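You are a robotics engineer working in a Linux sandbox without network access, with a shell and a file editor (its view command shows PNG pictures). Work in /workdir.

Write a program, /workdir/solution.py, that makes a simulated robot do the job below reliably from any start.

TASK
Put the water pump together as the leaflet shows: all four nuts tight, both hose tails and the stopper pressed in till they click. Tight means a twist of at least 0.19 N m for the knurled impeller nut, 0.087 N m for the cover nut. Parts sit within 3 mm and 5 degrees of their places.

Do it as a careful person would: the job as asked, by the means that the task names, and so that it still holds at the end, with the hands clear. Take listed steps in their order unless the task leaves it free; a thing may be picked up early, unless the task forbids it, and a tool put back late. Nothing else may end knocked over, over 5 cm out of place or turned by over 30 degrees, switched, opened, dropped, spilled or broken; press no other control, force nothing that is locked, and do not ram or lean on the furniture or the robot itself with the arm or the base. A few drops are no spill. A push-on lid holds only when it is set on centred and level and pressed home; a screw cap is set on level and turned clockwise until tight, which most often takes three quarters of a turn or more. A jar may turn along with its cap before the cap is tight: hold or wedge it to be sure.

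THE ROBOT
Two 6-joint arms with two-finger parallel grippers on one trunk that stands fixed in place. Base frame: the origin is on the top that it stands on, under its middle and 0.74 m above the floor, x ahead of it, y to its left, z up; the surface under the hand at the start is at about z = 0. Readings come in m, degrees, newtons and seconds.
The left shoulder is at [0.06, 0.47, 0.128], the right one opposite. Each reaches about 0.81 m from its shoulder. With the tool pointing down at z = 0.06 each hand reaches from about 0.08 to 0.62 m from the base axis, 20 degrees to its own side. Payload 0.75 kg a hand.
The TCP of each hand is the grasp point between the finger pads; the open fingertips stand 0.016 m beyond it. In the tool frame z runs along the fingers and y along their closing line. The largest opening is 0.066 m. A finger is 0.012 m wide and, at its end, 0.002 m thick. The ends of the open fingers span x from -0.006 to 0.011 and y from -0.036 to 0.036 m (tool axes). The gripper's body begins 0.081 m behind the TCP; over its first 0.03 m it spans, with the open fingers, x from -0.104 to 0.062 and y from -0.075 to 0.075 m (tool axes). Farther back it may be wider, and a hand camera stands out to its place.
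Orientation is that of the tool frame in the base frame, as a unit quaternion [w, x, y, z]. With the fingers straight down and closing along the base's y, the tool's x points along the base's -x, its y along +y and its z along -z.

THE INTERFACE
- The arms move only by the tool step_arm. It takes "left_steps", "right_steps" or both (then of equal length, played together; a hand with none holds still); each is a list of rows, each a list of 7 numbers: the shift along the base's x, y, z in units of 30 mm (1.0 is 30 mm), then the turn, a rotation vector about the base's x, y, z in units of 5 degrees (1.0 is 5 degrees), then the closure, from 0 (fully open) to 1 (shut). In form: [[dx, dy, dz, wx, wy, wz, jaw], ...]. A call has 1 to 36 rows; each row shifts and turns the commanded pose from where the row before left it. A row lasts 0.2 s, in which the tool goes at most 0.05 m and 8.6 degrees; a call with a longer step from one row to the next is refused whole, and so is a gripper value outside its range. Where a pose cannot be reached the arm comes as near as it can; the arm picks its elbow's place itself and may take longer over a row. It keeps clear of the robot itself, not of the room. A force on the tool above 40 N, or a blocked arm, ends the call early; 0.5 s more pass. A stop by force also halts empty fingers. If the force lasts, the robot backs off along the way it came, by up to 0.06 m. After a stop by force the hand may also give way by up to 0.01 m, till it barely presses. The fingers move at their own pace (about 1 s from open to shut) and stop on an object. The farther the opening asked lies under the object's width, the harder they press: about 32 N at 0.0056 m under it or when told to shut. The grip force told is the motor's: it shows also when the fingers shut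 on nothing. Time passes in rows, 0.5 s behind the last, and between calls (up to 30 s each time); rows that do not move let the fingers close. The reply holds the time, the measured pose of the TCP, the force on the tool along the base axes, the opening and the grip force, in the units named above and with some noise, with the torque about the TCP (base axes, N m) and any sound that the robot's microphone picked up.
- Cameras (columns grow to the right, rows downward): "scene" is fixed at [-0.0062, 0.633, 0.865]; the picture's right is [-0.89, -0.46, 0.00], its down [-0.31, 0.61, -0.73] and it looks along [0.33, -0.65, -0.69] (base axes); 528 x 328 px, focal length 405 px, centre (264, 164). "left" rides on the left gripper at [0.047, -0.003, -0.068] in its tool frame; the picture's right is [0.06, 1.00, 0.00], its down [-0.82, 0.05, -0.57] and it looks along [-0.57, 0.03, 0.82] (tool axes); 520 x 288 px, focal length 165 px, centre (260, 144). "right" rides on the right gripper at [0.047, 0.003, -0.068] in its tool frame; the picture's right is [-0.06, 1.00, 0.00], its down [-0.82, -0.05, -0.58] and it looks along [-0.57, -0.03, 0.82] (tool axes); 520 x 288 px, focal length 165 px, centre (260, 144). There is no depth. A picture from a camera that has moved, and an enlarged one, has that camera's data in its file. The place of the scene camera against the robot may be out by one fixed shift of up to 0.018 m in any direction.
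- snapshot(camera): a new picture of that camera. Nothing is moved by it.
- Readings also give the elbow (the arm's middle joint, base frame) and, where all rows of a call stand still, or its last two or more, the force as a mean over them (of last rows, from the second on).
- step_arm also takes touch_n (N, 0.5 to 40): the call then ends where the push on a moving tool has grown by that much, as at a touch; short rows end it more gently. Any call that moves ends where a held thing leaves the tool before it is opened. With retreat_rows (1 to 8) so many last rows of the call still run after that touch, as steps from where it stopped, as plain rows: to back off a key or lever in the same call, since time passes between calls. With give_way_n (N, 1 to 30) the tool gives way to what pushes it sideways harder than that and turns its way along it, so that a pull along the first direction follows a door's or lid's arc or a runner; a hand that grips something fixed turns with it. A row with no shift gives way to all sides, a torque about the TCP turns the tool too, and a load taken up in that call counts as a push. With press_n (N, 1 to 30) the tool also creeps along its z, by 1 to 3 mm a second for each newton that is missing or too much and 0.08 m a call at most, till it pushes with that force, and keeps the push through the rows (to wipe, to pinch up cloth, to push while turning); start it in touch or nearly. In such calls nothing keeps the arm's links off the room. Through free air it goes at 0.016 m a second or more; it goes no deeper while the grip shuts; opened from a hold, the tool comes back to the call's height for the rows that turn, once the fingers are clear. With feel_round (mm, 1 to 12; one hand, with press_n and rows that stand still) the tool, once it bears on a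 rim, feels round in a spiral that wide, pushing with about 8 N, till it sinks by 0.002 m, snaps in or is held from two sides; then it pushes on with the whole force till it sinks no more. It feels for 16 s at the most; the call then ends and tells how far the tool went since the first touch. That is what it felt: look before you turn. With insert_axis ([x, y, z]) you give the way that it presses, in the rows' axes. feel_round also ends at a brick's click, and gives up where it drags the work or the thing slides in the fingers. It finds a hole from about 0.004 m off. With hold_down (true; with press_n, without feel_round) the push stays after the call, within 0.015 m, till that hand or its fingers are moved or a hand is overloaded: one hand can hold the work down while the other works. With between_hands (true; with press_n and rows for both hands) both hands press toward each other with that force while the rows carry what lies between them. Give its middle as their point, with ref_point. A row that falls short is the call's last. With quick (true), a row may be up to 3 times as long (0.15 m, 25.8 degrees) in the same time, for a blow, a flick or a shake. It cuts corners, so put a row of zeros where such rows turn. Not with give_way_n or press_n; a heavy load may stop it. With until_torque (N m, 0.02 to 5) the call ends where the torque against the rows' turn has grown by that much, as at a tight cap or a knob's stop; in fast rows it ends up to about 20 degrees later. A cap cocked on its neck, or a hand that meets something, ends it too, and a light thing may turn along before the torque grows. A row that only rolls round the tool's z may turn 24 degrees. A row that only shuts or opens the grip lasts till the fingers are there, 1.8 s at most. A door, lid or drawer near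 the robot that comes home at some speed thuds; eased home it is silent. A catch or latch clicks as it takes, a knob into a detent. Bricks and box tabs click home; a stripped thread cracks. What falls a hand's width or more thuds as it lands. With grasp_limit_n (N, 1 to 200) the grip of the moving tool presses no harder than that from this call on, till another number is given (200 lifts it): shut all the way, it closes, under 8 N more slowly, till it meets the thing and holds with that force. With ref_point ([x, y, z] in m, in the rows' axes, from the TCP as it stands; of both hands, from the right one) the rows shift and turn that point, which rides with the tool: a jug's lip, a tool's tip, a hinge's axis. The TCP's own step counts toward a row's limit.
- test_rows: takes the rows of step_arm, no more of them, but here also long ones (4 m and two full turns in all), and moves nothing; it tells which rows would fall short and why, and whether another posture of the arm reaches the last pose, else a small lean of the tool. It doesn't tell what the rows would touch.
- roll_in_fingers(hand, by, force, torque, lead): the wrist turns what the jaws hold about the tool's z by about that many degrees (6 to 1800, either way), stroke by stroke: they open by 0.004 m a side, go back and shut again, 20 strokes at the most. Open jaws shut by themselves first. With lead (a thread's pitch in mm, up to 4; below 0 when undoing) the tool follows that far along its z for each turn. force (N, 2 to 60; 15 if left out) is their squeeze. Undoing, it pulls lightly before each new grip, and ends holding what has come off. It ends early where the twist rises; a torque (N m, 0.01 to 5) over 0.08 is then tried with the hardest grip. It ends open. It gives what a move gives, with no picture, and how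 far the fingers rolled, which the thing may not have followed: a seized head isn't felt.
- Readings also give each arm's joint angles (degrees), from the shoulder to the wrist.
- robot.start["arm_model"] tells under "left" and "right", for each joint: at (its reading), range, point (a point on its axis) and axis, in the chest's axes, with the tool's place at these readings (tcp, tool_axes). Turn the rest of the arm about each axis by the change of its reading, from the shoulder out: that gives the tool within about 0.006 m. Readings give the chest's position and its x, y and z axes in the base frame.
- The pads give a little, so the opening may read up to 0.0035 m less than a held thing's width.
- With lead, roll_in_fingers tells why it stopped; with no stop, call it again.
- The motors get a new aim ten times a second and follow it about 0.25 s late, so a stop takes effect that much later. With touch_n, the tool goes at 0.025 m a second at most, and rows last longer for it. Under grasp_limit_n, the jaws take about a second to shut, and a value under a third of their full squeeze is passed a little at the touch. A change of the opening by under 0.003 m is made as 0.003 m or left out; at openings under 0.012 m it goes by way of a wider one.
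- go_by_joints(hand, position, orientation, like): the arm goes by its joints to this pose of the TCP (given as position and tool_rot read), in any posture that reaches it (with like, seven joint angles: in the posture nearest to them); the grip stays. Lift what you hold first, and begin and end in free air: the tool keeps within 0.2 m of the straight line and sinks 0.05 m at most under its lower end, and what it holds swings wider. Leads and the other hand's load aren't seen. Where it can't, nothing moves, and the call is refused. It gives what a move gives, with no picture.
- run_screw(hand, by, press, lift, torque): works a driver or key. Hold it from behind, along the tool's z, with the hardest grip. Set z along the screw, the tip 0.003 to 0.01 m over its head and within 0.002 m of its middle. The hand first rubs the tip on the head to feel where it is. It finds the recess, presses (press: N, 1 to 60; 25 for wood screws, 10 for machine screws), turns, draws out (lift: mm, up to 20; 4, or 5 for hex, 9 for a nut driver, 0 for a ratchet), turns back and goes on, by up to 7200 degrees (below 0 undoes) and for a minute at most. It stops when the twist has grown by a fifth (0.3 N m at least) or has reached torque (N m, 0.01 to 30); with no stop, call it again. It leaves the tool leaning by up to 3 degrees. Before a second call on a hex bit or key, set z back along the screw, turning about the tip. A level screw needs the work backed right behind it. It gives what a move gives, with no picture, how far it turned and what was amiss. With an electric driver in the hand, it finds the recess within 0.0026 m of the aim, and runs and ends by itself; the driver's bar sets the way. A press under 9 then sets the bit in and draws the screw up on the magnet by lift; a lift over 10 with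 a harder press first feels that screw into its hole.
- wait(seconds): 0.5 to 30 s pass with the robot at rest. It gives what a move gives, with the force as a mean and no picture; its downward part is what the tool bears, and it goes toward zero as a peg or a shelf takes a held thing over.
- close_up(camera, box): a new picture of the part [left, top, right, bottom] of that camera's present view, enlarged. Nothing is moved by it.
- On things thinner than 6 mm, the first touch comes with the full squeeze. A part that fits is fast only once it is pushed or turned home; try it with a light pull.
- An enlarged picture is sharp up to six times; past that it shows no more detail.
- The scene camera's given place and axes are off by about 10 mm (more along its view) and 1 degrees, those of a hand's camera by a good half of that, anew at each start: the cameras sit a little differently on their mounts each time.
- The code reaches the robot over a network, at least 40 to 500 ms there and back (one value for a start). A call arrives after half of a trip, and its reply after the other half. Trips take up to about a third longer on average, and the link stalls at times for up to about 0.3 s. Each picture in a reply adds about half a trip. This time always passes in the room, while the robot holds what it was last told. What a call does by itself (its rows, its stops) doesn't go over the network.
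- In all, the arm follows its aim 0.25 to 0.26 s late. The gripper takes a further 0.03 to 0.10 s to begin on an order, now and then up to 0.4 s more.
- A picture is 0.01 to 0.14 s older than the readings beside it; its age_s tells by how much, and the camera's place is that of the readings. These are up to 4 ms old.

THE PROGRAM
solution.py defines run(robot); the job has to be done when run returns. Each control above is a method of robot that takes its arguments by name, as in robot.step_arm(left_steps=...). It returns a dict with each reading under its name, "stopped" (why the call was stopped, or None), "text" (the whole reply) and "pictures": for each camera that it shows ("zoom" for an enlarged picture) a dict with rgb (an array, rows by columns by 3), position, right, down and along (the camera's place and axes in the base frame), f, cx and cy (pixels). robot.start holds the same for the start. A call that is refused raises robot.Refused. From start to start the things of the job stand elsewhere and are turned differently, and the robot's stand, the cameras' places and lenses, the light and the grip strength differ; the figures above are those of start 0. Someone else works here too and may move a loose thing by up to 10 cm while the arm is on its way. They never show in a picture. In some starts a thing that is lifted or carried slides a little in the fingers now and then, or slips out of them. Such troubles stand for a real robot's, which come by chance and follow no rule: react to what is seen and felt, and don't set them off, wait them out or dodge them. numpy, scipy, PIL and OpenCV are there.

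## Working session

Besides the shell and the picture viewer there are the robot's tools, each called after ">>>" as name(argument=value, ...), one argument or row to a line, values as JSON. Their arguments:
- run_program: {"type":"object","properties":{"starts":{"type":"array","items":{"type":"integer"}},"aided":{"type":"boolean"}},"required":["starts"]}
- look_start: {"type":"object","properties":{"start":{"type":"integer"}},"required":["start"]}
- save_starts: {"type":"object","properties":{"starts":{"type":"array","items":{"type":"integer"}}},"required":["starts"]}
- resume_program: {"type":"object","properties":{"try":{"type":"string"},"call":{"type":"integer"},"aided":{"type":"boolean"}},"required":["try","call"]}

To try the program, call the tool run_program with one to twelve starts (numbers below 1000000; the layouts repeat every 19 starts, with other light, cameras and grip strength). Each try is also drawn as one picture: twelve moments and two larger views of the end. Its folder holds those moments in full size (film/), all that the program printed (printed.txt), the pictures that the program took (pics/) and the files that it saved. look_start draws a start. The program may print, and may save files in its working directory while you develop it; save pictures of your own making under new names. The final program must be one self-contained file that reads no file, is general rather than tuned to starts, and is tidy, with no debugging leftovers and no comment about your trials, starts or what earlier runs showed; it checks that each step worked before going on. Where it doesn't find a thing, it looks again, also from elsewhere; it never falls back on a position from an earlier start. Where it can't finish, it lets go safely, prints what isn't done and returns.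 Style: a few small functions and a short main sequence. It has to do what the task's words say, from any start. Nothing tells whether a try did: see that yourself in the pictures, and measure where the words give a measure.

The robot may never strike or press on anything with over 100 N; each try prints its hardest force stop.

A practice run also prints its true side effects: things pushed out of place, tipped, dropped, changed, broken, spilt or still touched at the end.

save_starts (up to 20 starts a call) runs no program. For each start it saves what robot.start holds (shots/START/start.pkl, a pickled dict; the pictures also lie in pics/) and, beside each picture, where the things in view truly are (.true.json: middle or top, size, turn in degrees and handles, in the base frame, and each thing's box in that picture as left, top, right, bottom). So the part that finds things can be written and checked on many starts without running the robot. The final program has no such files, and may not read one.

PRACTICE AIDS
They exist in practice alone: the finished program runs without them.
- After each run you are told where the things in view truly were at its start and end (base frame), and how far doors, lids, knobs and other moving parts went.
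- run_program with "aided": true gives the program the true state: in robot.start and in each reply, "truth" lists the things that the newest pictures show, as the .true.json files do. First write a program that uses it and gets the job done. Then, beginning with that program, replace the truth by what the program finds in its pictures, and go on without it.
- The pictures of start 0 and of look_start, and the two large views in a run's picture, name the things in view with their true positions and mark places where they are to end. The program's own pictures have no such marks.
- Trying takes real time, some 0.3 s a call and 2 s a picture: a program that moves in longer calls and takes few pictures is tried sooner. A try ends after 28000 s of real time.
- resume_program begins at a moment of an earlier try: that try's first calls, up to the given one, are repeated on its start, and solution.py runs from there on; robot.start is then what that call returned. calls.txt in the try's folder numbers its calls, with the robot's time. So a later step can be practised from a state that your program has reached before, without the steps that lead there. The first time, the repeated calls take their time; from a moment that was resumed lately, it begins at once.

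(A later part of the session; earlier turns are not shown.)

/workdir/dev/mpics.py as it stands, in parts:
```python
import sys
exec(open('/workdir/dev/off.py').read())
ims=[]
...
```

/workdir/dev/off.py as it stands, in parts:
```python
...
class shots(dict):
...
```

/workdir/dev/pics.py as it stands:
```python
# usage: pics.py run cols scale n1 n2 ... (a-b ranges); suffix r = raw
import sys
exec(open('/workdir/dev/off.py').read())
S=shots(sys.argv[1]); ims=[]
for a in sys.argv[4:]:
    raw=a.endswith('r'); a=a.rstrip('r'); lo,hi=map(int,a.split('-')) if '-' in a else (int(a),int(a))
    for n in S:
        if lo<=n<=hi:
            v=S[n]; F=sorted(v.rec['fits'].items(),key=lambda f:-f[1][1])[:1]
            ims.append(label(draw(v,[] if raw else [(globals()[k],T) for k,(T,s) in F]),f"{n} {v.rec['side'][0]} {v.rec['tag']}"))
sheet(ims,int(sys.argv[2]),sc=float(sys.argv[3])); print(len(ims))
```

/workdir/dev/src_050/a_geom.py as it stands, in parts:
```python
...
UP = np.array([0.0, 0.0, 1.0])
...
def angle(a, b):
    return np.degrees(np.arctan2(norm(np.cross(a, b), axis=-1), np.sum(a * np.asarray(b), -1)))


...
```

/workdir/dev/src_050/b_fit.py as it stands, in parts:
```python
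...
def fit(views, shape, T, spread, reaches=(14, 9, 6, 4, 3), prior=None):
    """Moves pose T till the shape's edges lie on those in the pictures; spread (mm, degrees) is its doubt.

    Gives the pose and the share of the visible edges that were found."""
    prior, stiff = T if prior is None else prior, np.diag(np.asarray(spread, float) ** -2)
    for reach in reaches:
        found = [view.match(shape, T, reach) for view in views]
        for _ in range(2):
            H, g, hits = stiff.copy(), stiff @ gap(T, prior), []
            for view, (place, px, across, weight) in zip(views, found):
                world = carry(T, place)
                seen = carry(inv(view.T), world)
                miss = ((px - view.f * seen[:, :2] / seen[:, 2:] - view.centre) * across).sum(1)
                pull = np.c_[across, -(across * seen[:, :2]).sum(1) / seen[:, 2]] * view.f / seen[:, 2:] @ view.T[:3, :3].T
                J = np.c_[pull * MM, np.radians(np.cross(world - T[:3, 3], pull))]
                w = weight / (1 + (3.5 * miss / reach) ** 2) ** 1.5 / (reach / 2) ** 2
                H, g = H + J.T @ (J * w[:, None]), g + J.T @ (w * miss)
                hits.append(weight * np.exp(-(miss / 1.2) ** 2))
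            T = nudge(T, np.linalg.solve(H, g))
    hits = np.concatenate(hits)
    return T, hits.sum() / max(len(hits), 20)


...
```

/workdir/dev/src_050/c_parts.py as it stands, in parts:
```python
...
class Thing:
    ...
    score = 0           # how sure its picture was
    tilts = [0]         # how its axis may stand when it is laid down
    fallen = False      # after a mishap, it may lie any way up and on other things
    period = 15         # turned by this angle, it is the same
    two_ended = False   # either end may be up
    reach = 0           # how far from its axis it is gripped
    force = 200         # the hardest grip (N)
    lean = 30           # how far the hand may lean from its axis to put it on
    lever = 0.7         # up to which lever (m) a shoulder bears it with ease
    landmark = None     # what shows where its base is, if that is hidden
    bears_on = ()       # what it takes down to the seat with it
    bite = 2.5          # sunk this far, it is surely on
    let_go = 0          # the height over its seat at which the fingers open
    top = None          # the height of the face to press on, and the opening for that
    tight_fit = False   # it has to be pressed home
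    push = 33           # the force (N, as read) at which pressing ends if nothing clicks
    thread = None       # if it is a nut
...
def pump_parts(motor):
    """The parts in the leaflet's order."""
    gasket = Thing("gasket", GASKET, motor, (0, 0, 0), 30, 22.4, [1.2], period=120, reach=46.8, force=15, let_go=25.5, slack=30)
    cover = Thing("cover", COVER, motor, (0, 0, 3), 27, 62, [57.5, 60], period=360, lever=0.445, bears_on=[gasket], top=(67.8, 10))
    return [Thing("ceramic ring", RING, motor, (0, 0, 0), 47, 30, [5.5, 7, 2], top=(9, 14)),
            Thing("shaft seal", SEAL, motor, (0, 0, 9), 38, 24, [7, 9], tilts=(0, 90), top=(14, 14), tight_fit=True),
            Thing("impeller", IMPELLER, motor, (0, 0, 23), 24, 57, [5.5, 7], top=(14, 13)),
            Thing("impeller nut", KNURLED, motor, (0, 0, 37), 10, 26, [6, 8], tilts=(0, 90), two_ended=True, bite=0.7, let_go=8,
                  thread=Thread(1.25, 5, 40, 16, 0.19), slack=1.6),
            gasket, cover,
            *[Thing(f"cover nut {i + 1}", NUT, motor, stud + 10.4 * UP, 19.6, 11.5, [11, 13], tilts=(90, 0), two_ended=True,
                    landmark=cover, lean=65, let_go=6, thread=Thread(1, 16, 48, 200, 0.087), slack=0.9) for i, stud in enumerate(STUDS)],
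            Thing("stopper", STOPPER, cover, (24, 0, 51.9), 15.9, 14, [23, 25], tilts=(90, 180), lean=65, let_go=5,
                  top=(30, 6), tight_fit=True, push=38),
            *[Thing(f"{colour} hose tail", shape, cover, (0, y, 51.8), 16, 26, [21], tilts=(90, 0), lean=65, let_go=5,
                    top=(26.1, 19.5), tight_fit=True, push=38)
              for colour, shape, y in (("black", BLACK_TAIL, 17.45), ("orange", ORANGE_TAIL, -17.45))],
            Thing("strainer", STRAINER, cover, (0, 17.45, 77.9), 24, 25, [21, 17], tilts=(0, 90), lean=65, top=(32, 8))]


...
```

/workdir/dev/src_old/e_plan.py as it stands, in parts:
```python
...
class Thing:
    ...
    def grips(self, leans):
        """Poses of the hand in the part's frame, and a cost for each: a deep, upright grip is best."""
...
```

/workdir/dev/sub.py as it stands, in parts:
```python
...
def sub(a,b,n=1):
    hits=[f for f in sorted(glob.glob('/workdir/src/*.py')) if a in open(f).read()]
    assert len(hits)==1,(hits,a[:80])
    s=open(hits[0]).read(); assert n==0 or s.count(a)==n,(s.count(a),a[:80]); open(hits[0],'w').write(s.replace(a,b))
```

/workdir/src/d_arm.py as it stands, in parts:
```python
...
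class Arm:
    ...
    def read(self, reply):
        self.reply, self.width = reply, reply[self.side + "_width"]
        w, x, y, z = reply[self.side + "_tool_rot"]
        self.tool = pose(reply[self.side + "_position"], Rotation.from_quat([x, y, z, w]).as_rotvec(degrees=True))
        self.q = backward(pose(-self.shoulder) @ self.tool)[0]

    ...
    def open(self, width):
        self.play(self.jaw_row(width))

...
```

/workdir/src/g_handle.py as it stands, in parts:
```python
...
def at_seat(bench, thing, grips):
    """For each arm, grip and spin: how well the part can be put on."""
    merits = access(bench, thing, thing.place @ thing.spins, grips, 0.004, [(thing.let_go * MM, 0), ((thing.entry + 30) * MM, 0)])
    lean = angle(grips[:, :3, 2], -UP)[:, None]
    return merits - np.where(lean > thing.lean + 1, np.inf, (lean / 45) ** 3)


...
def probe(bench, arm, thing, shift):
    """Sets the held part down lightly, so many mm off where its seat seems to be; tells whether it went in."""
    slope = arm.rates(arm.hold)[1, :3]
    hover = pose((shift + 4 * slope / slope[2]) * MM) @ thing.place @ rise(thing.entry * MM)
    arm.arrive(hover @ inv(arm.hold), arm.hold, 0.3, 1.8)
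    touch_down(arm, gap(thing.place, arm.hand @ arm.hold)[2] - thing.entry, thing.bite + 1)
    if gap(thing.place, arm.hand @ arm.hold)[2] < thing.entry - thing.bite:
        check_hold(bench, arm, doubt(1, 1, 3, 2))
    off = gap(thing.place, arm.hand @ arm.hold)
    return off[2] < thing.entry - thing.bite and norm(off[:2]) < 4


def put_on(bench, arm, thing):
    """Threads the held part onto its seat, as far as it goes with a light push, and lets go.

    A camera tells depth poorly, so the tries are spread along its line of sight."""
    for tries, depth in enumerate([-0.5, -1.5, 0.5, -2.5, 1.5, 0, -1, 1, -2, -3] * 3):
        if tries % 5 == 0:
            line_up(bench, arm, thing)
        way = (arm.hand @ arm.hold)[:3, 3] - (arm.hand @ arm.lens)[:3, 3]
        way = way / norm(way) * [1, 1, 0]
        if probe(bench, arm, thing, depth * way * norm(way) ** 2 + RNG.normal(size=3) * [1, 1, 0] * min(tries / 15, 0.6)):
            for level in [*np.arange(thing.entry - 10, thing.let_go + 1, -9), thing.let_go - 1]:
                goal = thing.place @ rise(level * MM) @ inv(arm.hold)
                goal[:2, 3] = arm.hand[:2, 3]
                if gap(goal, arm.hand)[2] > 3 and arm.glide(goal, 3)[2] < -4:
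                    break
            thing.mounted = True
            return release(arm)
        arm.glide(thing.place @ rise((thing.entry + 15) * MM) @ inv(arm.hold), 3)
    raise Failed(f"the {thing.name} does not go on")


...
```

```bash
cd /workdir && cat > /tmp/c11.py <<'E'
import glob,re
from collections import defaultdict
P=defaultdict(list)
for d in sorted(glob.glob('/workdir/runs/052_*')+glob.glob('/workdir/runs/049_*')+glob.glob('/workdir/runs/048_*')+glob.glob('/workdir/runs/047_*')):
    try: tr=open(d+'/trace.txt').read().splitlines()
    except: continue
    n=0
    for l in tr:
        w=l.split()
        if len(w)>2 and w[1]=='put_on': n=0
        if len(w)>2 and w[1]=='probe':
            n+=1
            if ' True ' in l: P[re.sub(r' \d','',' '.join(w[3:]).split(' [')[0])].append(n)
for k,v in P.items(): print(k,len(v),sorted(v)[len(v)//2:])
E
python3 /tmp/c11.py; W=150 dev/tr 217 795 1140 | grep -E "sight|probe|plan" | head -60; python3 dev/pics.py 217 4 0.7 803 807-809 875-877 1073
```

```text
ceramic ring 45 [1, 1, 1, 1, 1, 1, 1, 1, 1, 1, 1, 1, 1, 1, 1, 1, 1, 1, 1, 1, 1, 1, 1]
shaft seal 43 [1, 1, 1, 1, 1, 1, 1, 1, 1, 1, 1, 1, 1, 1, 1, 1, 1, 1, 1, 1, 1, 1]
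impeller 41 [1, 1, 1, 1, 1, 1, 1, 1, 1, 1, 1, 1, 1, 1, 1, 1, 1, 1, 1, 1, 1]
impeller nut 42 [1, 1, 1, 1, 1, 1, 1, 1, 1, 1, 1, 1, 1, 1, 1, 2, 2, 2, 2, 4, 4]
gasket 45 [1, 1, 1, 1, 1, 1, 1, 1, 1, 1, 1, 1, 1, 1, 1, 1, 1, 1, 1, 1, 2, 6, 6]
cover 44 [1, 1, 1, 1, 1, 1, 1, 1, 1, 1, 1, 1, 1, 1, 1, 1, 1, 1, 1, 1, 2, 2]
cover nut 123 [1, 1, 1, 1, 1, 1, 1, 1, 1, 1, 1, 1, 1, 1, 1, 1, 1, 1, 1, 1, 1, 1, 1, 1, 1, 1, 1, 1, 2, 2, 2, 2, 2, 2, 2, 2, 2, 2, 2, 3, 3, 3, 3, 3, 3, 3, 3, 3, 3, 3, 3, 3, 3, 3, 3, 5, 5, 5, 6, 6, 16, 25]
stopper 42 [1, 1, 1, 1, 1, 1, 1, 1, 1, 1, 1, 2, 2, 2, 2, 2, 2, 2, 2, 3, 16]
black hose tail 41 [1, 1, 1, 1, 1, 1, 1, 1, 1, 1, 2, 2, 2, 2, 2, 2, 2, 2, 2, 2, 3]
orange hose tail 42 [1, 1, 1, 1, 1, 1, 1, 1, 1, 1, 1, 1, 1, 1, 2, 2, 2, 2, 2, 2, 4]
strainer 41 [1, 1, 1, 1, 1, 1, 1, 1, 1, 1, 1, 1, 1, 1, 1, 1, 1, 2, 2, 2, 6]
 803 sight r cover nut 1 24 0.75 [0.5 1.5 -0.5 -2 -31.2] true[-4 5 3] tilt 88/91
 807 sight r cover nut 1 24 0.70 [-0.1 0.1 0 0.1 0.5] true[-6 3 2] tilt 4/0
 808 sight r cover 24 0.72 [0 -0.1 0 -0.2 0.1] true[-8 5 0] tilt 0/0
 809 sight r motor 16 0.85 [0 0 0 0 -0] 
 823 probe r cover nut 1 [0.2 -0.3 0] False [0.8 0.2 -2 -0.4 0.9] F[-7 -6.8 2.9]
 836 probe r cover nut 1 [0.5 -1 0] False [0.7 0.7 -2.3 0.1 0.8] F[-2.4 -4.5 9.5]
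 850 probe r cover nut 1 [0 0.2 0] False [0.3 2.5 -2.1 0 0.9] F[-1 -4.2 10.8]
 859 probe r cover nut 1 [1.1 -1.4 0] False [2.3 0.1 -2.2 -0.6 0.6] F[2.9 1.7 9.2]
 871 probe r cover nut 1 [-0.6 1.2 0] False [0.4 2.3 -2.2 -0.3 0.7] F[-1.2 -2.5 6]
 875 sight r cover nut 1 24 0.67 [-0.1 0 0.1 -0.2 0.5] true[-6 3 1] tilt 4/0
 876 sight r cover 24 0.72 [0.1 0 0 0 0.1] true[-8 5 0] tilt 0/0
 877 sight r motor 16 0.86 [-0.1 0 0 0 0] 
 889 probe r cover nut 1 [0 0.4 0] False [0.7 1.4 -2.2 -0.2 0.4] F[2.9 2.2 7.3]
 905 probe r cover nut 1 [-0.1 -0.5 0] False [1.2 0.8 -1.9 -0.1 1] F[-1.1 -4.5 6.1]
 916 probe r cover nut 1 [-0.8 0.5 0] False [0 2.5 -2.4 0.4 1] F[-1.8 -5.2 9]
 926 probe r cover nut 1 [0.8 -1 0] False [1.2 0.4 -2.2 0 1] F[-2.5 -3.1 7.8]
 937 probe r cover nut 1 [0.5 -1.9 0] False [1 -1.2 -2.2 -0.5 1] F[-1.9 -3.4 6.9]
 941 sight r cover nut 1 24 0.69 [0 0 0 0.1 0.1] true[-6 2 2] tilt 4/0
 942 sight r cover 24 0.74 [-0.3 0.1 0.1 0 0] true[-8 5 -1] tilt 0/0
 943 sight r motor 16 0.84 [0 0 0 0 -0] 
 950 probe r cover nut 1 [0 -0.7 0] False [-0.2 0.2 -2.3 -0.2 0.5] F[2.4 0.9 8.9]
 960 probe r cover nut 1 [0.5 -1 0] False [0.8 0.2 -2.3 0.2 0.9] F[-6.9 -8.5 6.9]
 970 probe r cover nut 1 [-0.3 0.5 0] False [0.3 2.8 -2.3 0 1.2] F[-4.1 -6.4 7.2]
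 982 probe r cover nut 1 [0.9 -2.5 0] False [1.7 -1.2 -2.4 -0.2 1.1] F[-7.1 -8.3 5.3]
1007 probe r cover nut 1 [-0.4 0.9 0] False [0.4 2.7 -2.1 -0.1 1] F[-1 -3 6.2]
1012 sight r cover nut 1 24 0.71 [0 0 0 -0.1 0.2] true[-6 2 2] tilt 4/0
1013 sight r cover 24 0.71 [0.2 -0.1 -0.1 0 0] true[-8 5 0] tilt 0/0
1014 sight r motor 16 0.84 [0 0 0 0 0] 
1022 probe r cover nut 1 [0.1 0.7 0] False [1.5 1.3 -2 -0.5 0.5] F[-1.6 -2.2 6.8]
1032 probe r cover nut 1 [-0.5 -0.8 0] False [-0.1 0.1 -2.2 0 0.9] F[-0.2 -1.6 8.8]
1047 probe r cover nut 1 [0.5 0.5 0] False [1.7 1.7 -2 -0.4 0.6] F[-5 -6.5 4.1]
1058 probe r cover nut 1 [0.9 -2 0] False [1 -1.2 -2.1 -0.2 0.5] F[1 0.4 8.4]
1069 probe r cover nut 1 [0.8 -2 0] False [1.3 -1.4 -2.1 -0.3 0.6] F[-3.9 -4.4 5.3]
1073 sight r cover nut 1 24 0.70 [0 0 0 0 0.3] true[-6 2 2] tilt 4/0
1074 sight r cover 24 0.76 [0 0.1 0 0 0] true[-8 5 0] tilt 0/0
1075 sight r motor 16 0.85 [0 0 0 0 -0] 
1085 probe r cover nut 1 [0.2 0.4 0] False [1.6 1.8 -2 -0.2 0.6] F[-2.8 -4.8 4.7]
1102 probe r cover nut 1 [0.3 -1.7 0] False [1.4 -0.2 -1.9 -0.1 0.7] F[1.1 -0.1 6.9]
1114 probe r cover nut 1 [-0.4 -0.1 0] False [0.4 1.4 -2.2 -0.1 0.7] F[-0.1 -3.2 10.1]
1123 probe r cover nut 1 [0 -1.3 0] False [0.2 -0.8 -2.3 -0.5 0.7] F[-0.9 -2.5 6.4]
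1138 sight r cover nut 1 24 0.73 [-0.1 0.2 -0.1 0.8 0.6] true[-6 2 2] tilt 4/1
1138 probe r cover nut 1 [-1 1.6 0] True [-1.4 2.9 -7.1 -0.8 1.2] F[-5.3 -3.6 -0.1]
8
```

View /tmp/v.png

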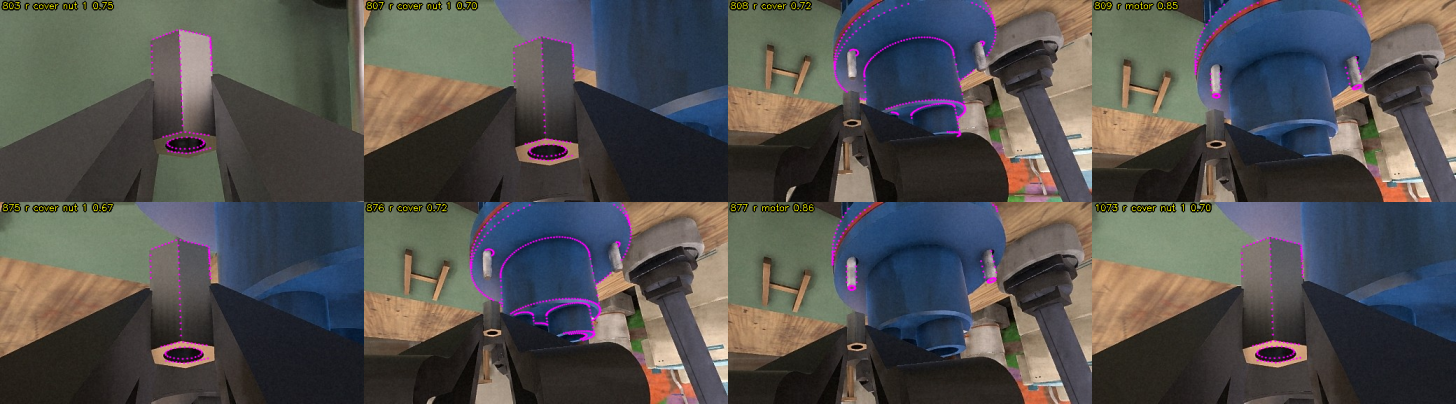

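```bash
cd /workdir && cat > /tmp/c12.py <<'E'
import re
exec(open('/workdir/dev/off.py').read())
from collections import defaultdict
P=defaultdict(list)
for d in sorted(glob.glob('/workdir/runs/052_*')+glob.glob('/workdir/runs/049_*')+glob.glob('/workdir/runs/048_*')):
    run=d.split('/')[-1]
    try: tr=open(d+'/trace.txt').read().splitlines(); S=shots(run)
    except: continue
    n=0; last=None
    for l in tr:
        w=l.split()
        if len(w)>2 and w[1]=='put_on': n=0
        if len(w)>2 and w[1]=='sight' and int(w[0]) in S: last=int(w[0])
        if len(w)>2 and w[1]=='probe' and last:
            n+=1
            name=re.sub(r' \d','',' '.join(w[3:]).split(' [')[0])
            a,b=[np.array(x.split(),float) for x in re.findall(r'\[([^\]]*)\]',l)[:2]]
            T=S.get(last)['T']; way=T[:3,2]; u=way[:2]/norm(way[:2]); v=np.array([-u[1],u[0]])
            P[name].append((int(angle(way,-UP)),' True ' in l,round(float(b[:2]@u),1),round(float(b[:2]@v),1),round(float(a[:2]@u),1),round(float(a[:2]@v),1),n,run[-3:]))
for k in ('cover nut','stopper'):
    A=np.array([p[:7] for p in P[k]],float)
    for lo,hi in((0,30),(30,55),(55,72),(72,100)):
        m=(A[:,0]>=lo)&(A[:,0]<hi)
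        for ok in (1,0):
            B=A[m&(A[:,1]==ok)]
            if len(B): print(k,lo,hi,ok,len(B),'end along',np.percentile(B[:,2],[0,10,50,90,100]),'across',np.percentile(B[:,3],[0,10,50,90,100]),'land-aim',(B[:,2]-B[:,4]).mean().round(1),(B[:,2]-B[:,4]).std().round(1),(B[:,3]-B[:,5]).std().round(1))
    print([p for p in P[k] if p[1] and p[6]>4])
E
OMP_NUM_THREADS=1 python3 /tmp/c12.py
```

```text
cover nut 0 30 1 56 end along [-0.6 -0.1  0.3  0.8  1.2] across [-1.4 -0.5  0.1  0.6  1. ] land-aim 0.3 0.4 0.5
cover nut 0 30 0 16 end along [-0.2   0.05  0.8   2.05  2.2 ] across [-1.1  -0.7   1.3   1.55  1.6 ] land-aim 0.9 0.7 0.9
cover nut 30 55 1 6 end along [-0.1   0.05  0.65  1.1   1.3 ] across [-0.4  -0.35  0.    0.2   0.3 ] land-aim 0.7 0.4 0.2
cover nut 55 72 1 1 end along [0.8 0.8 0.8 0.8 0.8] across [-0. -0. -0. -0. -0.] land-aim 1.1 0.0 0.0
cover nut 72 100 1 36 end along [0.3  0.55 0.85 2.05 3.2 ] across [-0.8  -0.45  0.2   0.55  0.6 ] land-aim 1.1 0.5 0.4
cover nut 72 100 0 63 end along [-1.9  -1.48  0.1   1.84  2.6 ] across [-2.3  -1.7  -0.3   1.58  2.1 ] land-aim 0.9 0.5 1.3
[(78, True, 2.1, 0.2, 1.4, 0.1, 5, '101'), (13, True, 0.7, -0.1, 0.6, -0.0, 6, 't84'), (94, True, 2.8, 0.1, -0.1, 0.1, 6, 't84'), (9, True, 1.2, -0.3, 0.3, 0.1, 5, 't98'), (97, True, 2.0, 0.0, 1.5, 0.1, 5, '105'), (76, True, 3.2, -0.2, 1.9, 0.1, 25, '217')]
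stopper 0 30 1 15 end along [0.1  0.1  0.4  0.66 0.7 ] across [-0.9  -0.62  0.    0.36  0.5 ] land-aim 0.4 0.2 0.4
stopper 0 30 0 4 end along [0.1  0.25 0.7  1.15 1.3 ] across [-1.5  -1.38 -0.9   0.14  0.5 ] land-aim 0.7 0.4 0.7
stopper 72 100 1 17 end along [-0.8  -0.44  0.3   0.88  1.1 ] across [-1.1  -0.64  0.2   0.6   0.7 ] land-aim 0.8 0.4 0.5
stopper 72 100 0 19 end along [-2.4  -1.24  0.6   3.12  3.9 ] across [-0.6  -0.18  0.6   1.18  2.  ] land-aim 1.1 0.6 0.6
[(110, True, 0.4, 0.4, -0.7, 0.5, 16, 't99')]
```

```bash
cd /workdir && sed -i "s/for k in ('cover nut','stopper'):/for k in ('black hose tail','orange hose tail','strainer','impeller nut','gasket'):/" /tmp/c12.py && OMP_NUM_THREADS=1 python3 /tmp/c12.py
```

```text
black hose tail 0 30 1 18 end along [-0.2 -0.1  0.4  0.7  1. ] across [-0.6  -0.09  0.4   0.69  0.9 ] land-aim 0.4 0.3 0.3
black hose tail 0 30 0 7 end along [0.1  0.1  0.4  0.74 0.8 ] across [0.5  0.56 0.9  1.24 1.3 ] land-aim 0.4 0.3 0.3
black hose tail 72 100 1 15 end along [-0.8 -0.7  0.   0.6  1. ] across [-0.4   0.14  0.4   0.72  0.8 ] land-aim 0.5 0.5 0.3
black hose tail 72 100 0 4 end along [0.2  0.29 0.5  0.5  0.5 ] across [0.1  0.25 0.75 1.04 1.1 ] land-aim 0.8 0.1 0.4
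[]
orange hose tail 0 30 1 17 end along [-0.4  -0.2   0.2   0.64  0.8 ] across [-0.9  -0.84 -0.4  -0.16  0.1 ] land-aim 0.3 0.3 0.3
orange hose tail 0 30 0 5 end along [0.7  0.7  0.9  1.22 1.3 ] across [-1.2  -1.   -0.7  -0.52 -0.4 ] land-aim 0.9 0.3 0.2
orange hose tail 72 100 1 16 end along [-0.7  -0.4  -0.15  0.5   0.8 ] across [-0.8 -0.7 -0.4  0.2  0.3] land-aim 0.5 0.5 0.3
orange hose tail 72 100 0 3 end along [0.2  0.26 0.5  1.14 1.3 ] across [-2.2  -1.94 -0.9   1.02  1.5 ] land-aim 1.0 0.4 1.5
[]
strainer 0 30 1 8 end along [-1.4  -1.05 -0.7  -0.01  0.9 ] across [-1.3  -1.23 -0.6   0.41  0.9 ] land-aim -0.5 0.6 0.7
strainer 0 30 0 1 end along [-1.3 -1.3 -1.3 -1.3 -1.3] across [-0.7 -0.7 -0.7 -0.7 -0.7] land-aim -1.3 0.0 0.0
strainer 30 55 1 6 end along [-0.4   0.15  1.05  1.5   1.5 ] across [-0.2  -0.15  0.2   0.3   0.4 ] land-aim 1.0 0.6 0.2
strainer 30 55 0 1 end along [1.5 1.5 1.5 1.5 1.5] across [0.2 0.2 0.2 0.2 0.2] land-aim 1.6 0.0 0.0
strainer 55 72 1 10 end along [-0.1   0.17  0.55  1.1   1.1 ] across [-0.1   0.08  0.4   0.71  0.8 ] land-aim 0.8 0.4 0.3
strainer 72 100 1 9 end along [-2.2  -1.24  0.1   1.26  3.1 ] across [-1.5  -1.42 -0.4   0.12  0.6 ] land-aim 0.5 1.0 0.7
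strainer 72 100 0 6 end along [1.1  1.1  2.25 3.45 3.6 ] across [-1.9 -1.8 -1.2 -0.9 -0.8] land-aim 2.6 0.6 0.5
[(96, True, 3.1, -0.5, 0.7, 0.3, 6, '230')]
impeller nut 0 30 1 9 end along [-0.4 -0.4 -0.1  0.3  0.7] across [-0.3  -0.22 -0.1   0.12  0.2 ] land-aim -0.0 0.3 0.1
impeller nut 30 55 1 20 end along [-1.3  -1.11 -0.9  -0.59 -0.4 ] across [-0.3 -0.3 -0.1  0.2  0.3] land-aim -0.7 0.3 0.2
impeller nut 30 55 0 8 end along [-0.8  -0.45  0.    0.84  1.4 ] across [-0.6  -0.46  0.    0.13  0.2 ] land-aim 0.3 0.6 0.2
impeller nut 55 72 1 5 end along [-1.4  -1.28 -1.1  -0.68 -0.6 ] across [-0.2  -0.16  0.   -0.    0.  ] land-aim -0.5 0.5 0.1
impeller nut 55 72 0 2 end along [0.3  0.34 0.5  0.66 0.7 ] across [-0.2  -0.19 -0.15 -0.11 -0.1 ] land-aim 0.7 0.2 0.0
[]
gasket 0 30 1 6 end along [-1.   -0.85 -0.2   0.6   1.  ] across [-1.1  -0.95 -0.25  0.25  0.4 ] land-aim -0.2 0.7 0.5
gasket 30 55 1 29 end along [-1.2  -0.32  0.1   0.64  1.  ] across [-1.1  -0.9   0.    0.52  1.  ] land-aim 0.2 0.5 0.6
gasket 30 55 0 6 end along [-1.2 -0.7  0.7  0.8  0.8] across [-0.9  -0.35  0.85  1.    1.1 ] land-aim 0.5 0.8 0.7
gasket 55 72 1 1 end along [1.1 1.1 1.1 1.1 1.1] across [-0.1 -0.1 -0.1 -0.1 -0.1] land-aim 1.4 0.0 0.0
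[(36, True, 0.1, 1.0, -0.2, 0.2, 6, '120')]
```

```bash
cd /workdir && cat > /tmp/e.py <<'E'
exec(open('/workdir/dev/sub.py').read())
sub("[-0.5, -1.5, 0.5, -2.5, 1.5, 0, -1, 1, -2, -3] * 3","[-0.5, -1.5, 0.5, 1.5, -2.5, 0, 1, -1, 2.5, -2, 0.5, 2, -3, 3.5, -1] * 2")
sub("and norm(off[:2]) < 4","and norm(off[:2] - shift[:2]) < 4")
sub("hits.sum() / max(len(hits), 20)","hits.sum() / max(len(hits), 20, len(shape.fixed[0]) / 15)")
sub("""    lever = 0.7 ""","""    gaze = 180          # how far the camera may then look up from its axis, and still see its base
    lever = 0.7 """)
sub("tilts=(0, 90), lean=65, top=(32, 8))","tilts=(0, 90), lean=65, gaze=70, top=(32, 8))")
sub("""    lean = angle(grips[:, :3, 2], -UP)[:, None]
    return merits - np.where(lean > thing.lean + 1, np.inf, (lean / 45) ** 3)""","""    lean, gaze = (angle(T[:, :3, 2], -UP)[:, None] for T in (grips, grips @ bench.arms[0].lens))
    return merits - np.where((lean > thing.lean + 1) | (gaze > thing.gaze), np.inf, (lean / 45) ** 3)""")
E
python3 /tmp/e.py && cat dev/plantest.py && cat src/e_plan.py
```

```text
exec(open('dev/off.py').read())
exec(open('dev/dbg.py').read().split('class Counted')[0])
class R: start=START0
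TN={'ceramic ring':'ceramic seal ring','shaft seal':'sprung shaft seal','impeller':'brass impeller','impeller nut':'knurled impeller nut','gasket':'pump gasket','cover':'pump cover','cover nut':'cover nut','black hose tail':'black hose tail','orange hose tail':'orange hose tail','stopper':'priming stopper','strainer':'inlet strainer'}
TR=pickle.load(open('dev/truths.pkl','rb'))
def setup(k):
    b=Bench(R); truth=list(TR[k]); m=[t for t in truth if t['name']=='pump motor'][0]['centre']
    b.motor.T=pose([m[0],m[1],FLANGE_TOP]); b.site=pose([m[0],m[1],0]); b.board=(b.site,(0.145,0,0),(0.275,0.35,BOARD_TOP)); b.leaflet=(b.site@pose([.218,.13,BOARD_TOP],[0,24,0]),(0.1,0,0.15),(0.1,0.22,0.16))
    g=np.array(list(product(np.arange(-.128,.2,.004),np.arange(-.348,.35,.004),[1.]))); w=np.array(list(product(np.arange(.07-m[0],-.130,.004),np.arange(-.348,.35,.004),[-1.]))); b.ground=np.r_[g,w]
    B=[(0.07+x,0.245+y,0.018,0.006) for x in(-.03,.03) for y in np.arange(-.06,.061,.006)]+[(0.17,y,0.027,0.016) for y in np.arange(-.175,-.09,.01)]+[(0.17,y,0.02,0.008) for y in np.arange(-.31,-.18,.008)]
    b.balls=np.array(B)+[m[0],m[1],0,0]
    for th in b.things:
        c=[t for t in truth if t['name']==TN[th.name.rstrip('123 ')]]
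        if not c: continue
        t=c[0]; truth.remove(t)
        Rr=spin(t['yaw']+90)@pose(turn=[0,t['tilt'],0]); th.T=pose(t['centre'])@Rr@pose(-th.shape.middle)
        if 5<t['tilt']<80:
            c=np.array(t['centre'])-[m[0],m[1],0]; out=np.array([-1,0,0.]) if abs(c[0]+.13)<abs(abs(c[1])-.35) else np.array([0,np.sign(c[1]),0.])
            if t['tilt']<60: th.T=pose(t['centre'])@pose(turn=np.cross(UP,out)*t['tilt'])@spin(t['yaw']+90)@pose(-th.shape.middle)
    return b
def job(k):
    b=setup(k); s='%2d '%k
    for th in b.things:
        t0=time.time()
        if th.T is not None:
          try:
            for leg in range(4):
                a,ap,g,op,spot=plan(b,th,0); s+=f"{'E'*int(abs(g[2,1])>.7)}{'n'*int(op-th.span(g)<.01)}{'s'*int(not np.allclose(ap,g))}{a.side[0]}{angle((th.T@g)[:3,2],-UP):.0f}/{angle(((th.place if spot is None else spot)@g)[:3,2],-UP):.0f}"
                if th.shape is COVER: s+='[%.3f %.3f]'%(lever(a.joints(th.T@g))[0],lever(a.joints((th.place if spot is None else spot)@g))[0])
                if spot is None: break
                th.T=spot; s+='>' if th.shape is not COVER else '>%d,%d>'%tuple(spot[:2,3]*100)
          except Failed as e: s+='FAIL'
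        if time.time()-t0>8: s+=f'({time.time()-t0:.0f}s)'
        s+=' | '; th.T=th.place; th.mounted=True
    print(s,flush=True)
if __name__=='__main__':
    cv2.setNumThreads(1)
    from multiprocessing import Pool
    Pool(2).map(job,[int(a) for a in sys.argv[1:]] or range(19),1)

# ---------------------------------------------------------------- the bench, and ways through it

TRUNK = Shape((0, 0, 0, "0 0 any, 68 0 any, 68 70 any, 35 70 any, 35 900 any, 0 900"))
ARM_BASE = Shape((0, 0, 0, "0 0 any, 108 0 any, 108 25 any, 75 25 any, 75 235 any, 0 235"))
KEEP_OFF = Shape((0, 0, 0, "0 0 any, 122 0 any, 122 65 any, 0 65"))     # the robot lets a hand no nearer to its arm's base
MOTOR_BOXES = [((0, 0, -0.119), (0.07, 0.07, 0.006)), ((-0.055, 0, -0.06), (0.025, 0.035, 0.03))]


def box_distance(points, T, middle, half):
    return (np.abs(carry(inv(T), points) - middle) - half).max(1)


class Bench:
    """All that is known of the work place. Boxes are (pose, middle, half size), balls (x, y, z, radius)."""

    def __init__(self, robot):
        self.arms, self.motor = [Arm(robot, side) for side in ("left", "right")], Thing("motor", MOTOR, mounted=True, period=360)
        self.arms[0].other, self.arms[1].other = self.arms[::-1]
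        self.things, self.site, self.bumps, self.balked = pump_parts(self.motor), np.eye(4), 0, []
        self.board, self.leaflet, self.balls, self.ground = None, None, np.zeros((0, 4)), np.zeros((0, 3))

    def solids(self, skip=()):
        skip = [*skip, *[arm.held for arm in self.arms]]
        body = [] if self.motor.T is None else [(MOTOR_BODY, self.motor.T)]
        return body + [(t.shape, t.T) for t in [self.motor, *self.things] if t.T is not None and t not in skip]

    def clearance(self, points, skip=()):
        """How far points are from all that stands on the table."""
        d, boxes = np.full(len(points), 0.07), [self.leaflet] if self.leaflet else []
        if self.motor.T is not None:
            boxes += [(self.motor.T, *box) for box in MOTOR_BOXES]
        for shape, T in self.solids(skip) + [(TRUNK, np.eye(4))] + [(ARM_BASE, pose(a.shoulder * [1, 1, 0])) for a in self.arms]:
            near = np.flatnonzero(((points - carry(T, shape.middle)) ** 2).sum(1) < (shape.radius + 0.06) ** 2)
            d[near] = np.minimum(d[near], shape.distance(carry(inv(T), points[near])))
        low = np.flatnonzero(points[:, 2] < 0.08)
        d[low] = np.minimum(d[low], (cdist(points[low], self.balls[:, :3]) - self.balls[:, 3]).min(1, initial=1))
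        return np.min([d] + [box_distance(points, *box) for box in boxes], 0)

    def floor(self, points):
        """How far points are from the table and the board."""
        return np.minimum(points[:, 2], box_distance(points, *self.board) if self.board else points[:, 2] - BOARD_TOP)

    def room(self, arm, T, width, skip=(), load=False):
        """The least clearance (m) of hand, forearm and load at each pose of the hand."""
        T, points = T.reshape(-1, 4, 4), hand_points(width)
        if load and arm.held:
            outline = carry(arm.hold, arm.held.shape.fixed[0][::5])
            points = np.r_[points, np.c_[outline, np.zeros(len(outline))]]
        elbow, wrist, _ = forward(arm.joints(T))
        links = arm.shoulder + np.stack([wrist + (elbow - wrist) * u for u in (0, 0.2, 0.4)], 1)
        world = np.concatenate([carry(T, points[:, :3]), links], 1).reshape(-1, 3)
        d = np.min([self.clearance(world, skip), self.floor(world), KEEP_OFF.distance(world - arm.shoulder * [1, 1, 0])], 0)
        return (d.reshape(len(T), -1) - np.r_[points[:, 3], [0.035] * 3]).min(1)

    def merit(self, arm, T, width, skip=(), easy_lever=Thing.lever):
        """Rates poses of the hand by their clearance, joint room, strain and earlier failures; at -inf they are unfit."""
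        shape, T = T.shape[:-2], T.reshape(-1, 4, 4)
        q, room = arm.joints(T), np.zeros(len(T))
        slack, strain = joint_room(q), (lever(q) - easy_lever).clip(0) / 0.025
        for some in np.array_split(np.flatnonzero(slack > 2), len(T) // 400 + 1):
            if len(some):
                room[some] = self.room(arm, T[some], width, skip) / MM
        balked = sum(norm(((T - tried) @ rise(-0.06))[:, :3, 3], axis=1) < 0.025 for tried in self.balked)
        cost = 2 / np.maximum(room, 0.1) + 12 / np.maximum(slack, 1) + strain ** 3 + 4 * balked
        return np.where(room > 0.6, -cost, -np.inf).reshape(shape)

    def passable(self, arm, a, b, ends, margin):
        """Whether the arm keeps this margin between two postures, or less near the ends of its way, and bears its load."""
        path = np.r_[ends, arm.steps(a, b, 0.5)]
        T, levers = arm.hands(path), lever(path)
        if arm.held and levers.max() > max(arm.held.lever + 0.02, *levers[:2]) + 0.008:
            return False
        room = self.room(arm, T, arm.width, load=True)
        return np.all(room > (room[:2] + 10 * margin * cdist(T[:, :3, 3], T[:2, :3, 3])).min(1).clip(max=margin) - 0.004)

    def route(self, arm, q):
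        """The corners of a free way to these joint angles. Branches grow upward from both ends till two can be joined."""
        ends, trees = np.array([arm.aim, q]), ([[arm.aim]], [[q]])
        for tries in range(800):
            margin, spread = np.interp(tries, [100, 300, 700], [0.025, 0.013, 0.008]), min(2 + tries / 6, 16)
            if self.passable(arm, trees[0][-1][-1], trees[1][-1][-1], ends, margin):
                return trees[0][-1] + trees[1][-1][::-1]
            for tree in trees:
                branch = tree[int(len(tree) * RNG.random() ** 4)]
                swing = RNG.normal(size=6) * [1, 0, 1, 0.5, 1, 2] * RNG.random() - RNG.uniform(0, 2.5) * np.eye(6)[1]
                corner = np.clip(branch[-1] + spread * swing, JOINT_LOW, JOINT_HIGH)
                if self.passable(arm, branch[-1], corner, ends, margin):
                    tree.append([*branch, corner])
        self.balked += list(arm.hands(ends))
        raise Failed(f"there is no free way for the {arm.side} arm")

    def travel(self, arm, q):
        """Takes the arm to these joint angles."""
        corners = self.route(arm, q)
        path = np.concatenate([arm.steps(a, b, 0.55 if arm.held else 1) for a, b in zip(corners, corners[1:])])
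        arm.bias = np.zeros(6)
        try:
            arm.drive(path)
        except HeldUp as trouble:
            self.bumps += 1
            raise (Failed if self.bumps < 6 else GiveUp)(trouble)
        if arm.adrift or np.any(np.abs(arm.aim - arm.q) > [0.6, 1.5, 1.5, 0.6, 0.8, 0.6]):
            arm.anchor()

    def park(self, arm):
        self.travel(arm, np.array([np.copysign(12, arm.shoulder[1]), -22, 92, 0, 95, 0]))

    def go(self, arm, T):
        """Takes this hand to pose T, and the other one out of its way."""
        if arm.other.q[0] * np.sign(arm.other.shoulder[1]) < 8:
            self.park(arm.other)
        self.travel(arm, arm.reach(T))
```

```bash
cd /workdir && cat dev/tightcheck.py && cat dev/harness.py | cut -c1-260 && cat dev/build.py
```

```text
_tighten=tighten
def tighten(arm,nut,stroke):
    ok=_tighten(arm,nut,stroke)
    def yaw():
        m=carry(nut.place,nut.shape.middle); _view(arm,m,.02)
        c=[t for t in D.truth if t['name']==TN[nut.name.rstrip('123 ')] and norm(m-t['centre'])<.025]
        return c[0]['yaw'] if c else np.nan
    if ok:
        y0=yaw(); turned=stroke/2
        for k in range(3):
            arm.play(new_grip(arm,nut,turned),grasp_limit_n=200); s=f'{arm.twist*100:.0f}/{(y0-yaw()+90)%360-90:.0f}'
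            for turned in range(5,31,5):
                tw=turn(arm,nut,arm.roll_rows(5),200); s+=f' {tw*100:.0f}/{(y0-yaw()+90)%360-90:.0f}'
                if creep(arm)>4 or tw>nut.thread.twist*3: break
            LOG('CHECK',nut.name,s)
        arm.play(arm.jaw_row(nut.width + PLAY) + arm.roll_rows(stroke / 2 - turned))
    return ok
np.set_printoptions(precision=1,suppress=True,linewidth=200)
cv2.setNumThreads(1)
TN={'motor':'pump motor','ceramic ring':'ceramic seal ring','shaft seal':'sprung shaft seal','impeller':'brass impeller','impeller nut':'knurled impeller nut','gasket':'pump gasket','cover':'pump cover','cover nut':'cover nut','black hose tail':'black hose tai
class D: n=0; t=0; depth=0; trace=[]; calls=[]; shots=[]; view=None; truth=[]; bench=None; stat={}; t0=time.time(); fails=[]; used=[]; sounds=[]
def LOG(*a): D.trace.append('%4d %s%s'%(D.n,' '*D.depth,' '.join(str(x) for x in a)))
class Abort(BaseException): pass
class Skip(Abort): pass
MAXCALLS,MAXREAL,MAXPART=3000,7000,700; D.n0=0
class Counted:
    def __init__(s,r,start): s.r=r; s.start=start; s.Refused=r.Refused
    def __getattr__(s,k):
        f=getattr(s.r,k)
        def call(**kw):
            if D.n>MAXCALLS or time.time()-D.t0>MAXREAL: raise Abort
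            if D.n-D.n0>MAXPART: D.n0=D.n; raise Skip
            D.n+=1; out=f(**kw); D.t=out.get('t',D.t)
            if out.get('stopped'): LOG('STOP',k,out['stopped'])
            if k=='close_up': D.truth=out.get('truth') or []
            else:
                side='left' if 'left_steps' in kw or kw.get('hand')=='left' else 'right'
                D.calls.append((D.n,D.t,side,*[out[side+'_'+x] for x in('position','tool_rot','force','torque','width')]))
                ex=[l for l in out['text'].split('\n') if l.strip() and not l.startswith(('left_','right_','chest','t:','truth','left joints','right joints','stopped','stops so far'))]
                if k=='go_by_joints': D.stat['anchor']=D.stat.get('anchor',0)+1
                if ex and k!='go_by_joints': LOG('TEXT',' / '.join(ex)[:200],'')
            return out
        return call
SHAPES={id(v):k for k,v in list(globals().items()) if isinstance(v,Shape)}
_view=Arm.view
def view_(s,*a):
    v=_view(s,*a); v.rec=dict(n=D.n,side=s.side,jpg=cv2.imencode('.jpg',v.rgb[...,::-1],[cv2.IMWRITE_JPEG_QUALITY,90])[1],f=v.f,cx=v.centre[0]+.5,cy=v.centre[1]+.5,T=v.T,q=v.q,hand=s.hand,fingers=v.fingers,fits={},truth=[{k:t[k] for k in('name','centre','yaw',
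    D.shots.append(v.rec); D.view=v; return v
Arm.view=view_
_fit=fit
def fit(views,shape,*a,**k):
    T,s=_fit(views,shape,*a,**k); r=views[0].rec; nm=SHAPES.get(id(shape))
    if nm and s>=r['fits'].get(nm,(0,0))[1]: r['fits'][nm]=(T,s); r['screens']=[(SHAPES[id(x)],y) for x,y in views[0].screens]
    return T,s
def true_off(th,T):
    c=[t for t in D.truth if t['name']==TN[th.name.rstrip('123 ')]]
    if not c or th.name=='motor': return ''
    m=carry(T,th.shape.middle); t=min(c,key=lambda t:norm(m-t['centre'])); return 'true%s tilt %d/%d'%(np.round((t['centre']-m)*1e3).astype(int),t['tilt'],angle(T[:3,2],UP))
def show(x):
    if isinstance(x,Thing): return x.name
    if isinstance(x,Arm): return x.side[0]
    if isinstance(x,Blob): return f'{x.place[:2]*1e3} {x.area:.0f} {x.tints[0]}'
    if isinstance(x,(float,np.floating)): return '%.3g'%x
    if isinstance(x,(int,bool,np.bool_)): return str(x)
    if isinstance(x,np.ndarray) and x.shape==(3,): return str(x*(1e3 if 0<np.abs(x).max()<.7 and x[2]!=0 else 1))
    return ''
def wrap(name,after=None,block=False,owner=None):
    f=getattr(owner,name) if owner else globals().get(name)
    if not f: return
    def g(*a,**k):
        head=name+' '+' '.join(filter(None,map(show,a))); D.stat[name]=D.stat.get(name,0)+1
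        if block: LOG(head); D.depth+=1
        n0=len(D.calls)
        try: r=f(*a,**k)
        except Exception as e:
            if not hasattr(e,'seen'):
                e.seen=1; LOG('!!',name,repr(e)); D.fails.append(f'{D.n}:{name}')
                if not isinstance(e,(Failed,GiveUp)): LOG(traceback.format_exc()[-900:])
            raise
        finally: D.depth-=block
        D.used=D.calls[n0:]
        if after:
            t=after(r,*a)
            if t is not None: LOG('=' if block else head,t)
        return r
    setattr(owner,name,g) if owner else globals().update({name:g})
def _sight(r,b,a,th,*x):
    D.view.rec['tag']=f'{th.name} {r[1]:.2f}'; return f'{r[1]:.2f} {gap(th.T,r[0])[:5]} {true_off(th,r[0])}'
def _seat(r,b,a,th,*x):
    s=max(f[1] for f in D.view.rec['fits'].values()); D.view.rec['tag']=f'seat {th.name} {s:.2f}'; return f'{s:.2f} {gap(th.place,th.T)[:5]} {true_off(th,th.T)}'
def _rec(r,v,th,blob):
    if r[0]<.3: return
    v.rec['tag']+=f' {th.name[:9]} {r[0]:.2f}'; return f'{r[0]:.2f} {carry(r[1],th.shape.middle)*1e3} {true_off(th,r[1])}'
def _plan(w,b,th,*x): return "NO WAY" if w is None else f"{w.arm.side} lean {angle((th.T@w.grip)[:3,2],-UP):.0f}/{angle(((th.place if w.spot is None else w.spot)@w.grip)[:3,2],-UP):.0f} tip {w.grip[:3,3]*1e3} open {w.opening*1e3:.0f}{' slew'*(not np.allclose(w
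wrap('sight',_sight); wrap('see_on_seat',_seat); wrap('recognise',_rec); wrap('plan',_plan)
wrap('probe',lambda r,b,a,th,s:f'{r} {gap(th.place,a.hand@a.hold)[:5]-[0,0,th.entry,0,0]} F{a.force}')
wrap('arrive',lambda r,a,T,p=np.eye(4),*x:f'{gap(a.hand@p,T@p)[:3]} x{len(D.used)}',owner=Arm); wrap('shut',lambda r,a,*x:'%.1f'%(a.width*1e3),owner=Arm)
wrap('touch_down',lambda r,a,*x:' '.join('%.1f/%.0f'%(c[3][2]*1e3,c[5][2]) for c in D.used))
wrap('tighten',lambda r,a,*x:f'{r} '+' '.join('%d'%round(100*c[6][2]) for c in D.used)[-260:],True)
wrap('press',lambda r,*x:f'{r} '+' '.join('%.1f/%.0f'%(c[3][2]*1e3,c[5][2]) for c in D.used[-14:]),True)
wrap('screw',lambda r,*x:f'{r} z '+' '.join('%.0f'%(c[3][2]*1e3) for c in D.used[::3]),True); wrap('stroke_plan',lambda r,*x:f'{r[0].side} lean {angle(r[1][:3,2],-UP):.0f} stroke {r[2]}'); wrap('press_plan',lambda r,*x:f'{r[0].side} lean {angle(r[1][:3,2],-UP)
wrap('get_bearings',lambda r,b,*x:f"motor {b.motor.T[:3,3]*1e3} yaw {bearing(b.motor.T[:2,0]):.1f} leaflet {carry(inv(b.site),b.leaflet[0][:3,3])*1e3} {b.leaflet[2][1]:.3f} trims {b.arms[0].trim} {b.arms[1].trim}",True)
wrap('note_clutter',lambda r,b,*x:f"balls {len(b.balls)} board {np.array(b.board[1])*1e3} {np.array(b.board[2])*1e3} scores {[round(float(t.score),2) for t in b.things]}")
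for _n in 'pick put_on set_down secure sweep examine come_clear line_up release inspect calibrate seek_on_pump rake'.split(): wrap(_n,None,True)
for _n in 'locate check_hold find_again fetch turn take_view find_leaflet find_motor'.split(): wrap(_n)
wrap('travel',owner=Bench); wrap('line',owner=Arm); wrap('play',owner=Arm); wrap('learn_lens',owner=Arm)
def checkpoint(b,tag):
    A=[{k:(v.name if isinstance(v,Thing) else v) for k,v in vars(a).items() if k not in('robot','reply','other')} for a in b.arms]
    st=dict(n=D.n,arms=A,things={t.name:{k:getattr(t,k) for k in('T','mounted','score')} for t in [b.motor,*b.things]},
            rest={k:v for k,v in vars(b).items() if k not in('arms','motor','things')},rng=RNG.bit_generator.state)
    st['rest']['ground']=st['rest']['ground'][::8].astype(np.float32)
    pickle.dump(st,open(f'ck_{tag}.pkl','wb')); LOG('CK',tag,'t',D.t,'real',int(time.time()-D.t0)); dump(False)
def restore(b,st):
    by={t.name:t for t in [b.motor,*b.things]}
    for k,v in st['things'].items(): vars(by[k]).update(v)
    for a,d in zip(b.arms,st['arms']): vars(a).update(d); a.held=by.get(a.held)
    vars(b).update(st['rest']); D.n=st['n']; RNG.bit_generator.state=st['rng']
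def dump(all=True):
    open('trace.txt','w').write('\n'.join(D.trace)+'\n')
    if all:
        for i in range(0,len(D.shots),400): pickle.dump(D.shots[i:i+400],open(f'shots{i//400}.pkl','wb'))
        pickle.dump(D.calls,open('log.pkl','wb'))
_install,_bearings,_survey,_run=install,get_bearings,survey,run
SUMMARY=[]; SKIP=set(); UNTIL=99; D.skip=0
def get_bearings(b,*a):
    D.bench=b
    if CK: restore(b,CK); SKIP.update(t.name for t in b.things if t.mounted); D.skip=bool(b.board); D.n0=D.n
    else: _bearings(b,*a); D.n0=D.n; checkpoint(b,'cal')
def survey(b,*a,**k):
    if not D.skip: _survey(b,*a,**k)
    D.skip=0
def install(b,th,*a):
    i=b.things.index(th)
    if th.name in SKIP or i>UNTIL: return
    D.n0=D.n; checkpoint(b,str(i)); LOG('####',th.name); D.stat.clear(); D.fails.clear()
    try: _install(b,th,*a)
    except (Skip,Failed,GiveUp):
        SUMMARY.append('SKIP'); LOG('SKIPPED')
        if i in(4,5) or b.bumps>5: raise Abort
        if i<3: SKIP.update(t.name for t in b.things[:4])
        if i==10: SKIP.add('strainer')
        th.fallen=False
        for arm in b.arms:
            with suppress(Failed): come_clear(b,arm)
    finally: SUMMARY.append(f"{i}:"+''.join(f"{c}{D.stat[k]}" for c,k in zip('kpPs',('pick','probe','press','screw')) if D.stat.get(k,0)>(c=='k'))+(f'!{len(D.fails)}'*bool(D.fails)))
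def run(robot):
    try: _run(Counted(robot,START0 if CK else robot.start))
    except Abort: SUMMARY.append('ABORT')
    except Exception: LOG(traceback.format_exc()); print(traceback.format_exc()[-400:])
    print(' '.join(SUMMARY),'real',int(time.time()-D.t0)); LOG('SUMMARY',*SUMMARY); dump()
# usage: build.py final | build.py dev [ck.pkl|-] [extra.py]
import sys,glob,base64,zlib,pickle
src=''.join(open(f).read() for f in sorted(glob.glob('/workdir/src/*.py')))
if sys.argv[1]=='dev':
    ck='None'
    if len(sys.argv)>2 and sys.argv[2]!='-':
        raw=open(sys.argv[2],'rb').read(); ck='pickle.loads(zlib.decompress(base64.b64decode(%r)))'%base64.b64encode(zlib.compress(raw)); print('resume at call',pickle.loads(raw)['n'])
    src+=open('/workdir/dev/start0.py').read()+'\nCK=%s\n'%ck+open('/workdir/dev/harness.py').read()
    for f in sys.argv[3:]: src+=open(f).read() if f.endswith('.py') else f+'\n'
compile(src,'solution.py','exec'); open('/workdir/solution.py','w').write(src); print(len(src.splitlines()),'lines')
```

```bash
cd /workdir && OMP_NUM_THREADS=1 timeout 560 python3 dev/plantest.py 2>&1 | sort -n | awk -F'|' '{print substr($1,1,3), "|", $(NF-4), "|", $(NF-3), "|", $(NF-2), "|", $(NF-1)}'
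```

```text
awk: cmd. line:1: (FILENAME=- FNR=1) fatal: attempt to access field -4
```

```bash
cd /workdir && OMP_NUM_THREADS=1 timeout 560 python3 dev/plantest.py > /tmp/pt.txt 2>&1; tail -12 /tmp/pt.txt | cut -c1-220
```

```text
The above exception was the direct cause of the following exception:

Traceback (most recent call last):
  File "/workdir/dev/plantest.py", line 39, in <module>
    Pool(2).map(job,[int(a) for a in sys.argv[1:]] or range(19),1)
    ~~~~~~~~~~~^^^^^^^^^^^^^^^^^^^^^^^^^^^^^^^^^^^^^^^^^^^^^^^^^^^
ValueError: matmul: Input operand 1 does not have enough dimensions (has 0, gufunc core with signature (n?,k),(k,m?)->(n?,m?) requires 1)
```

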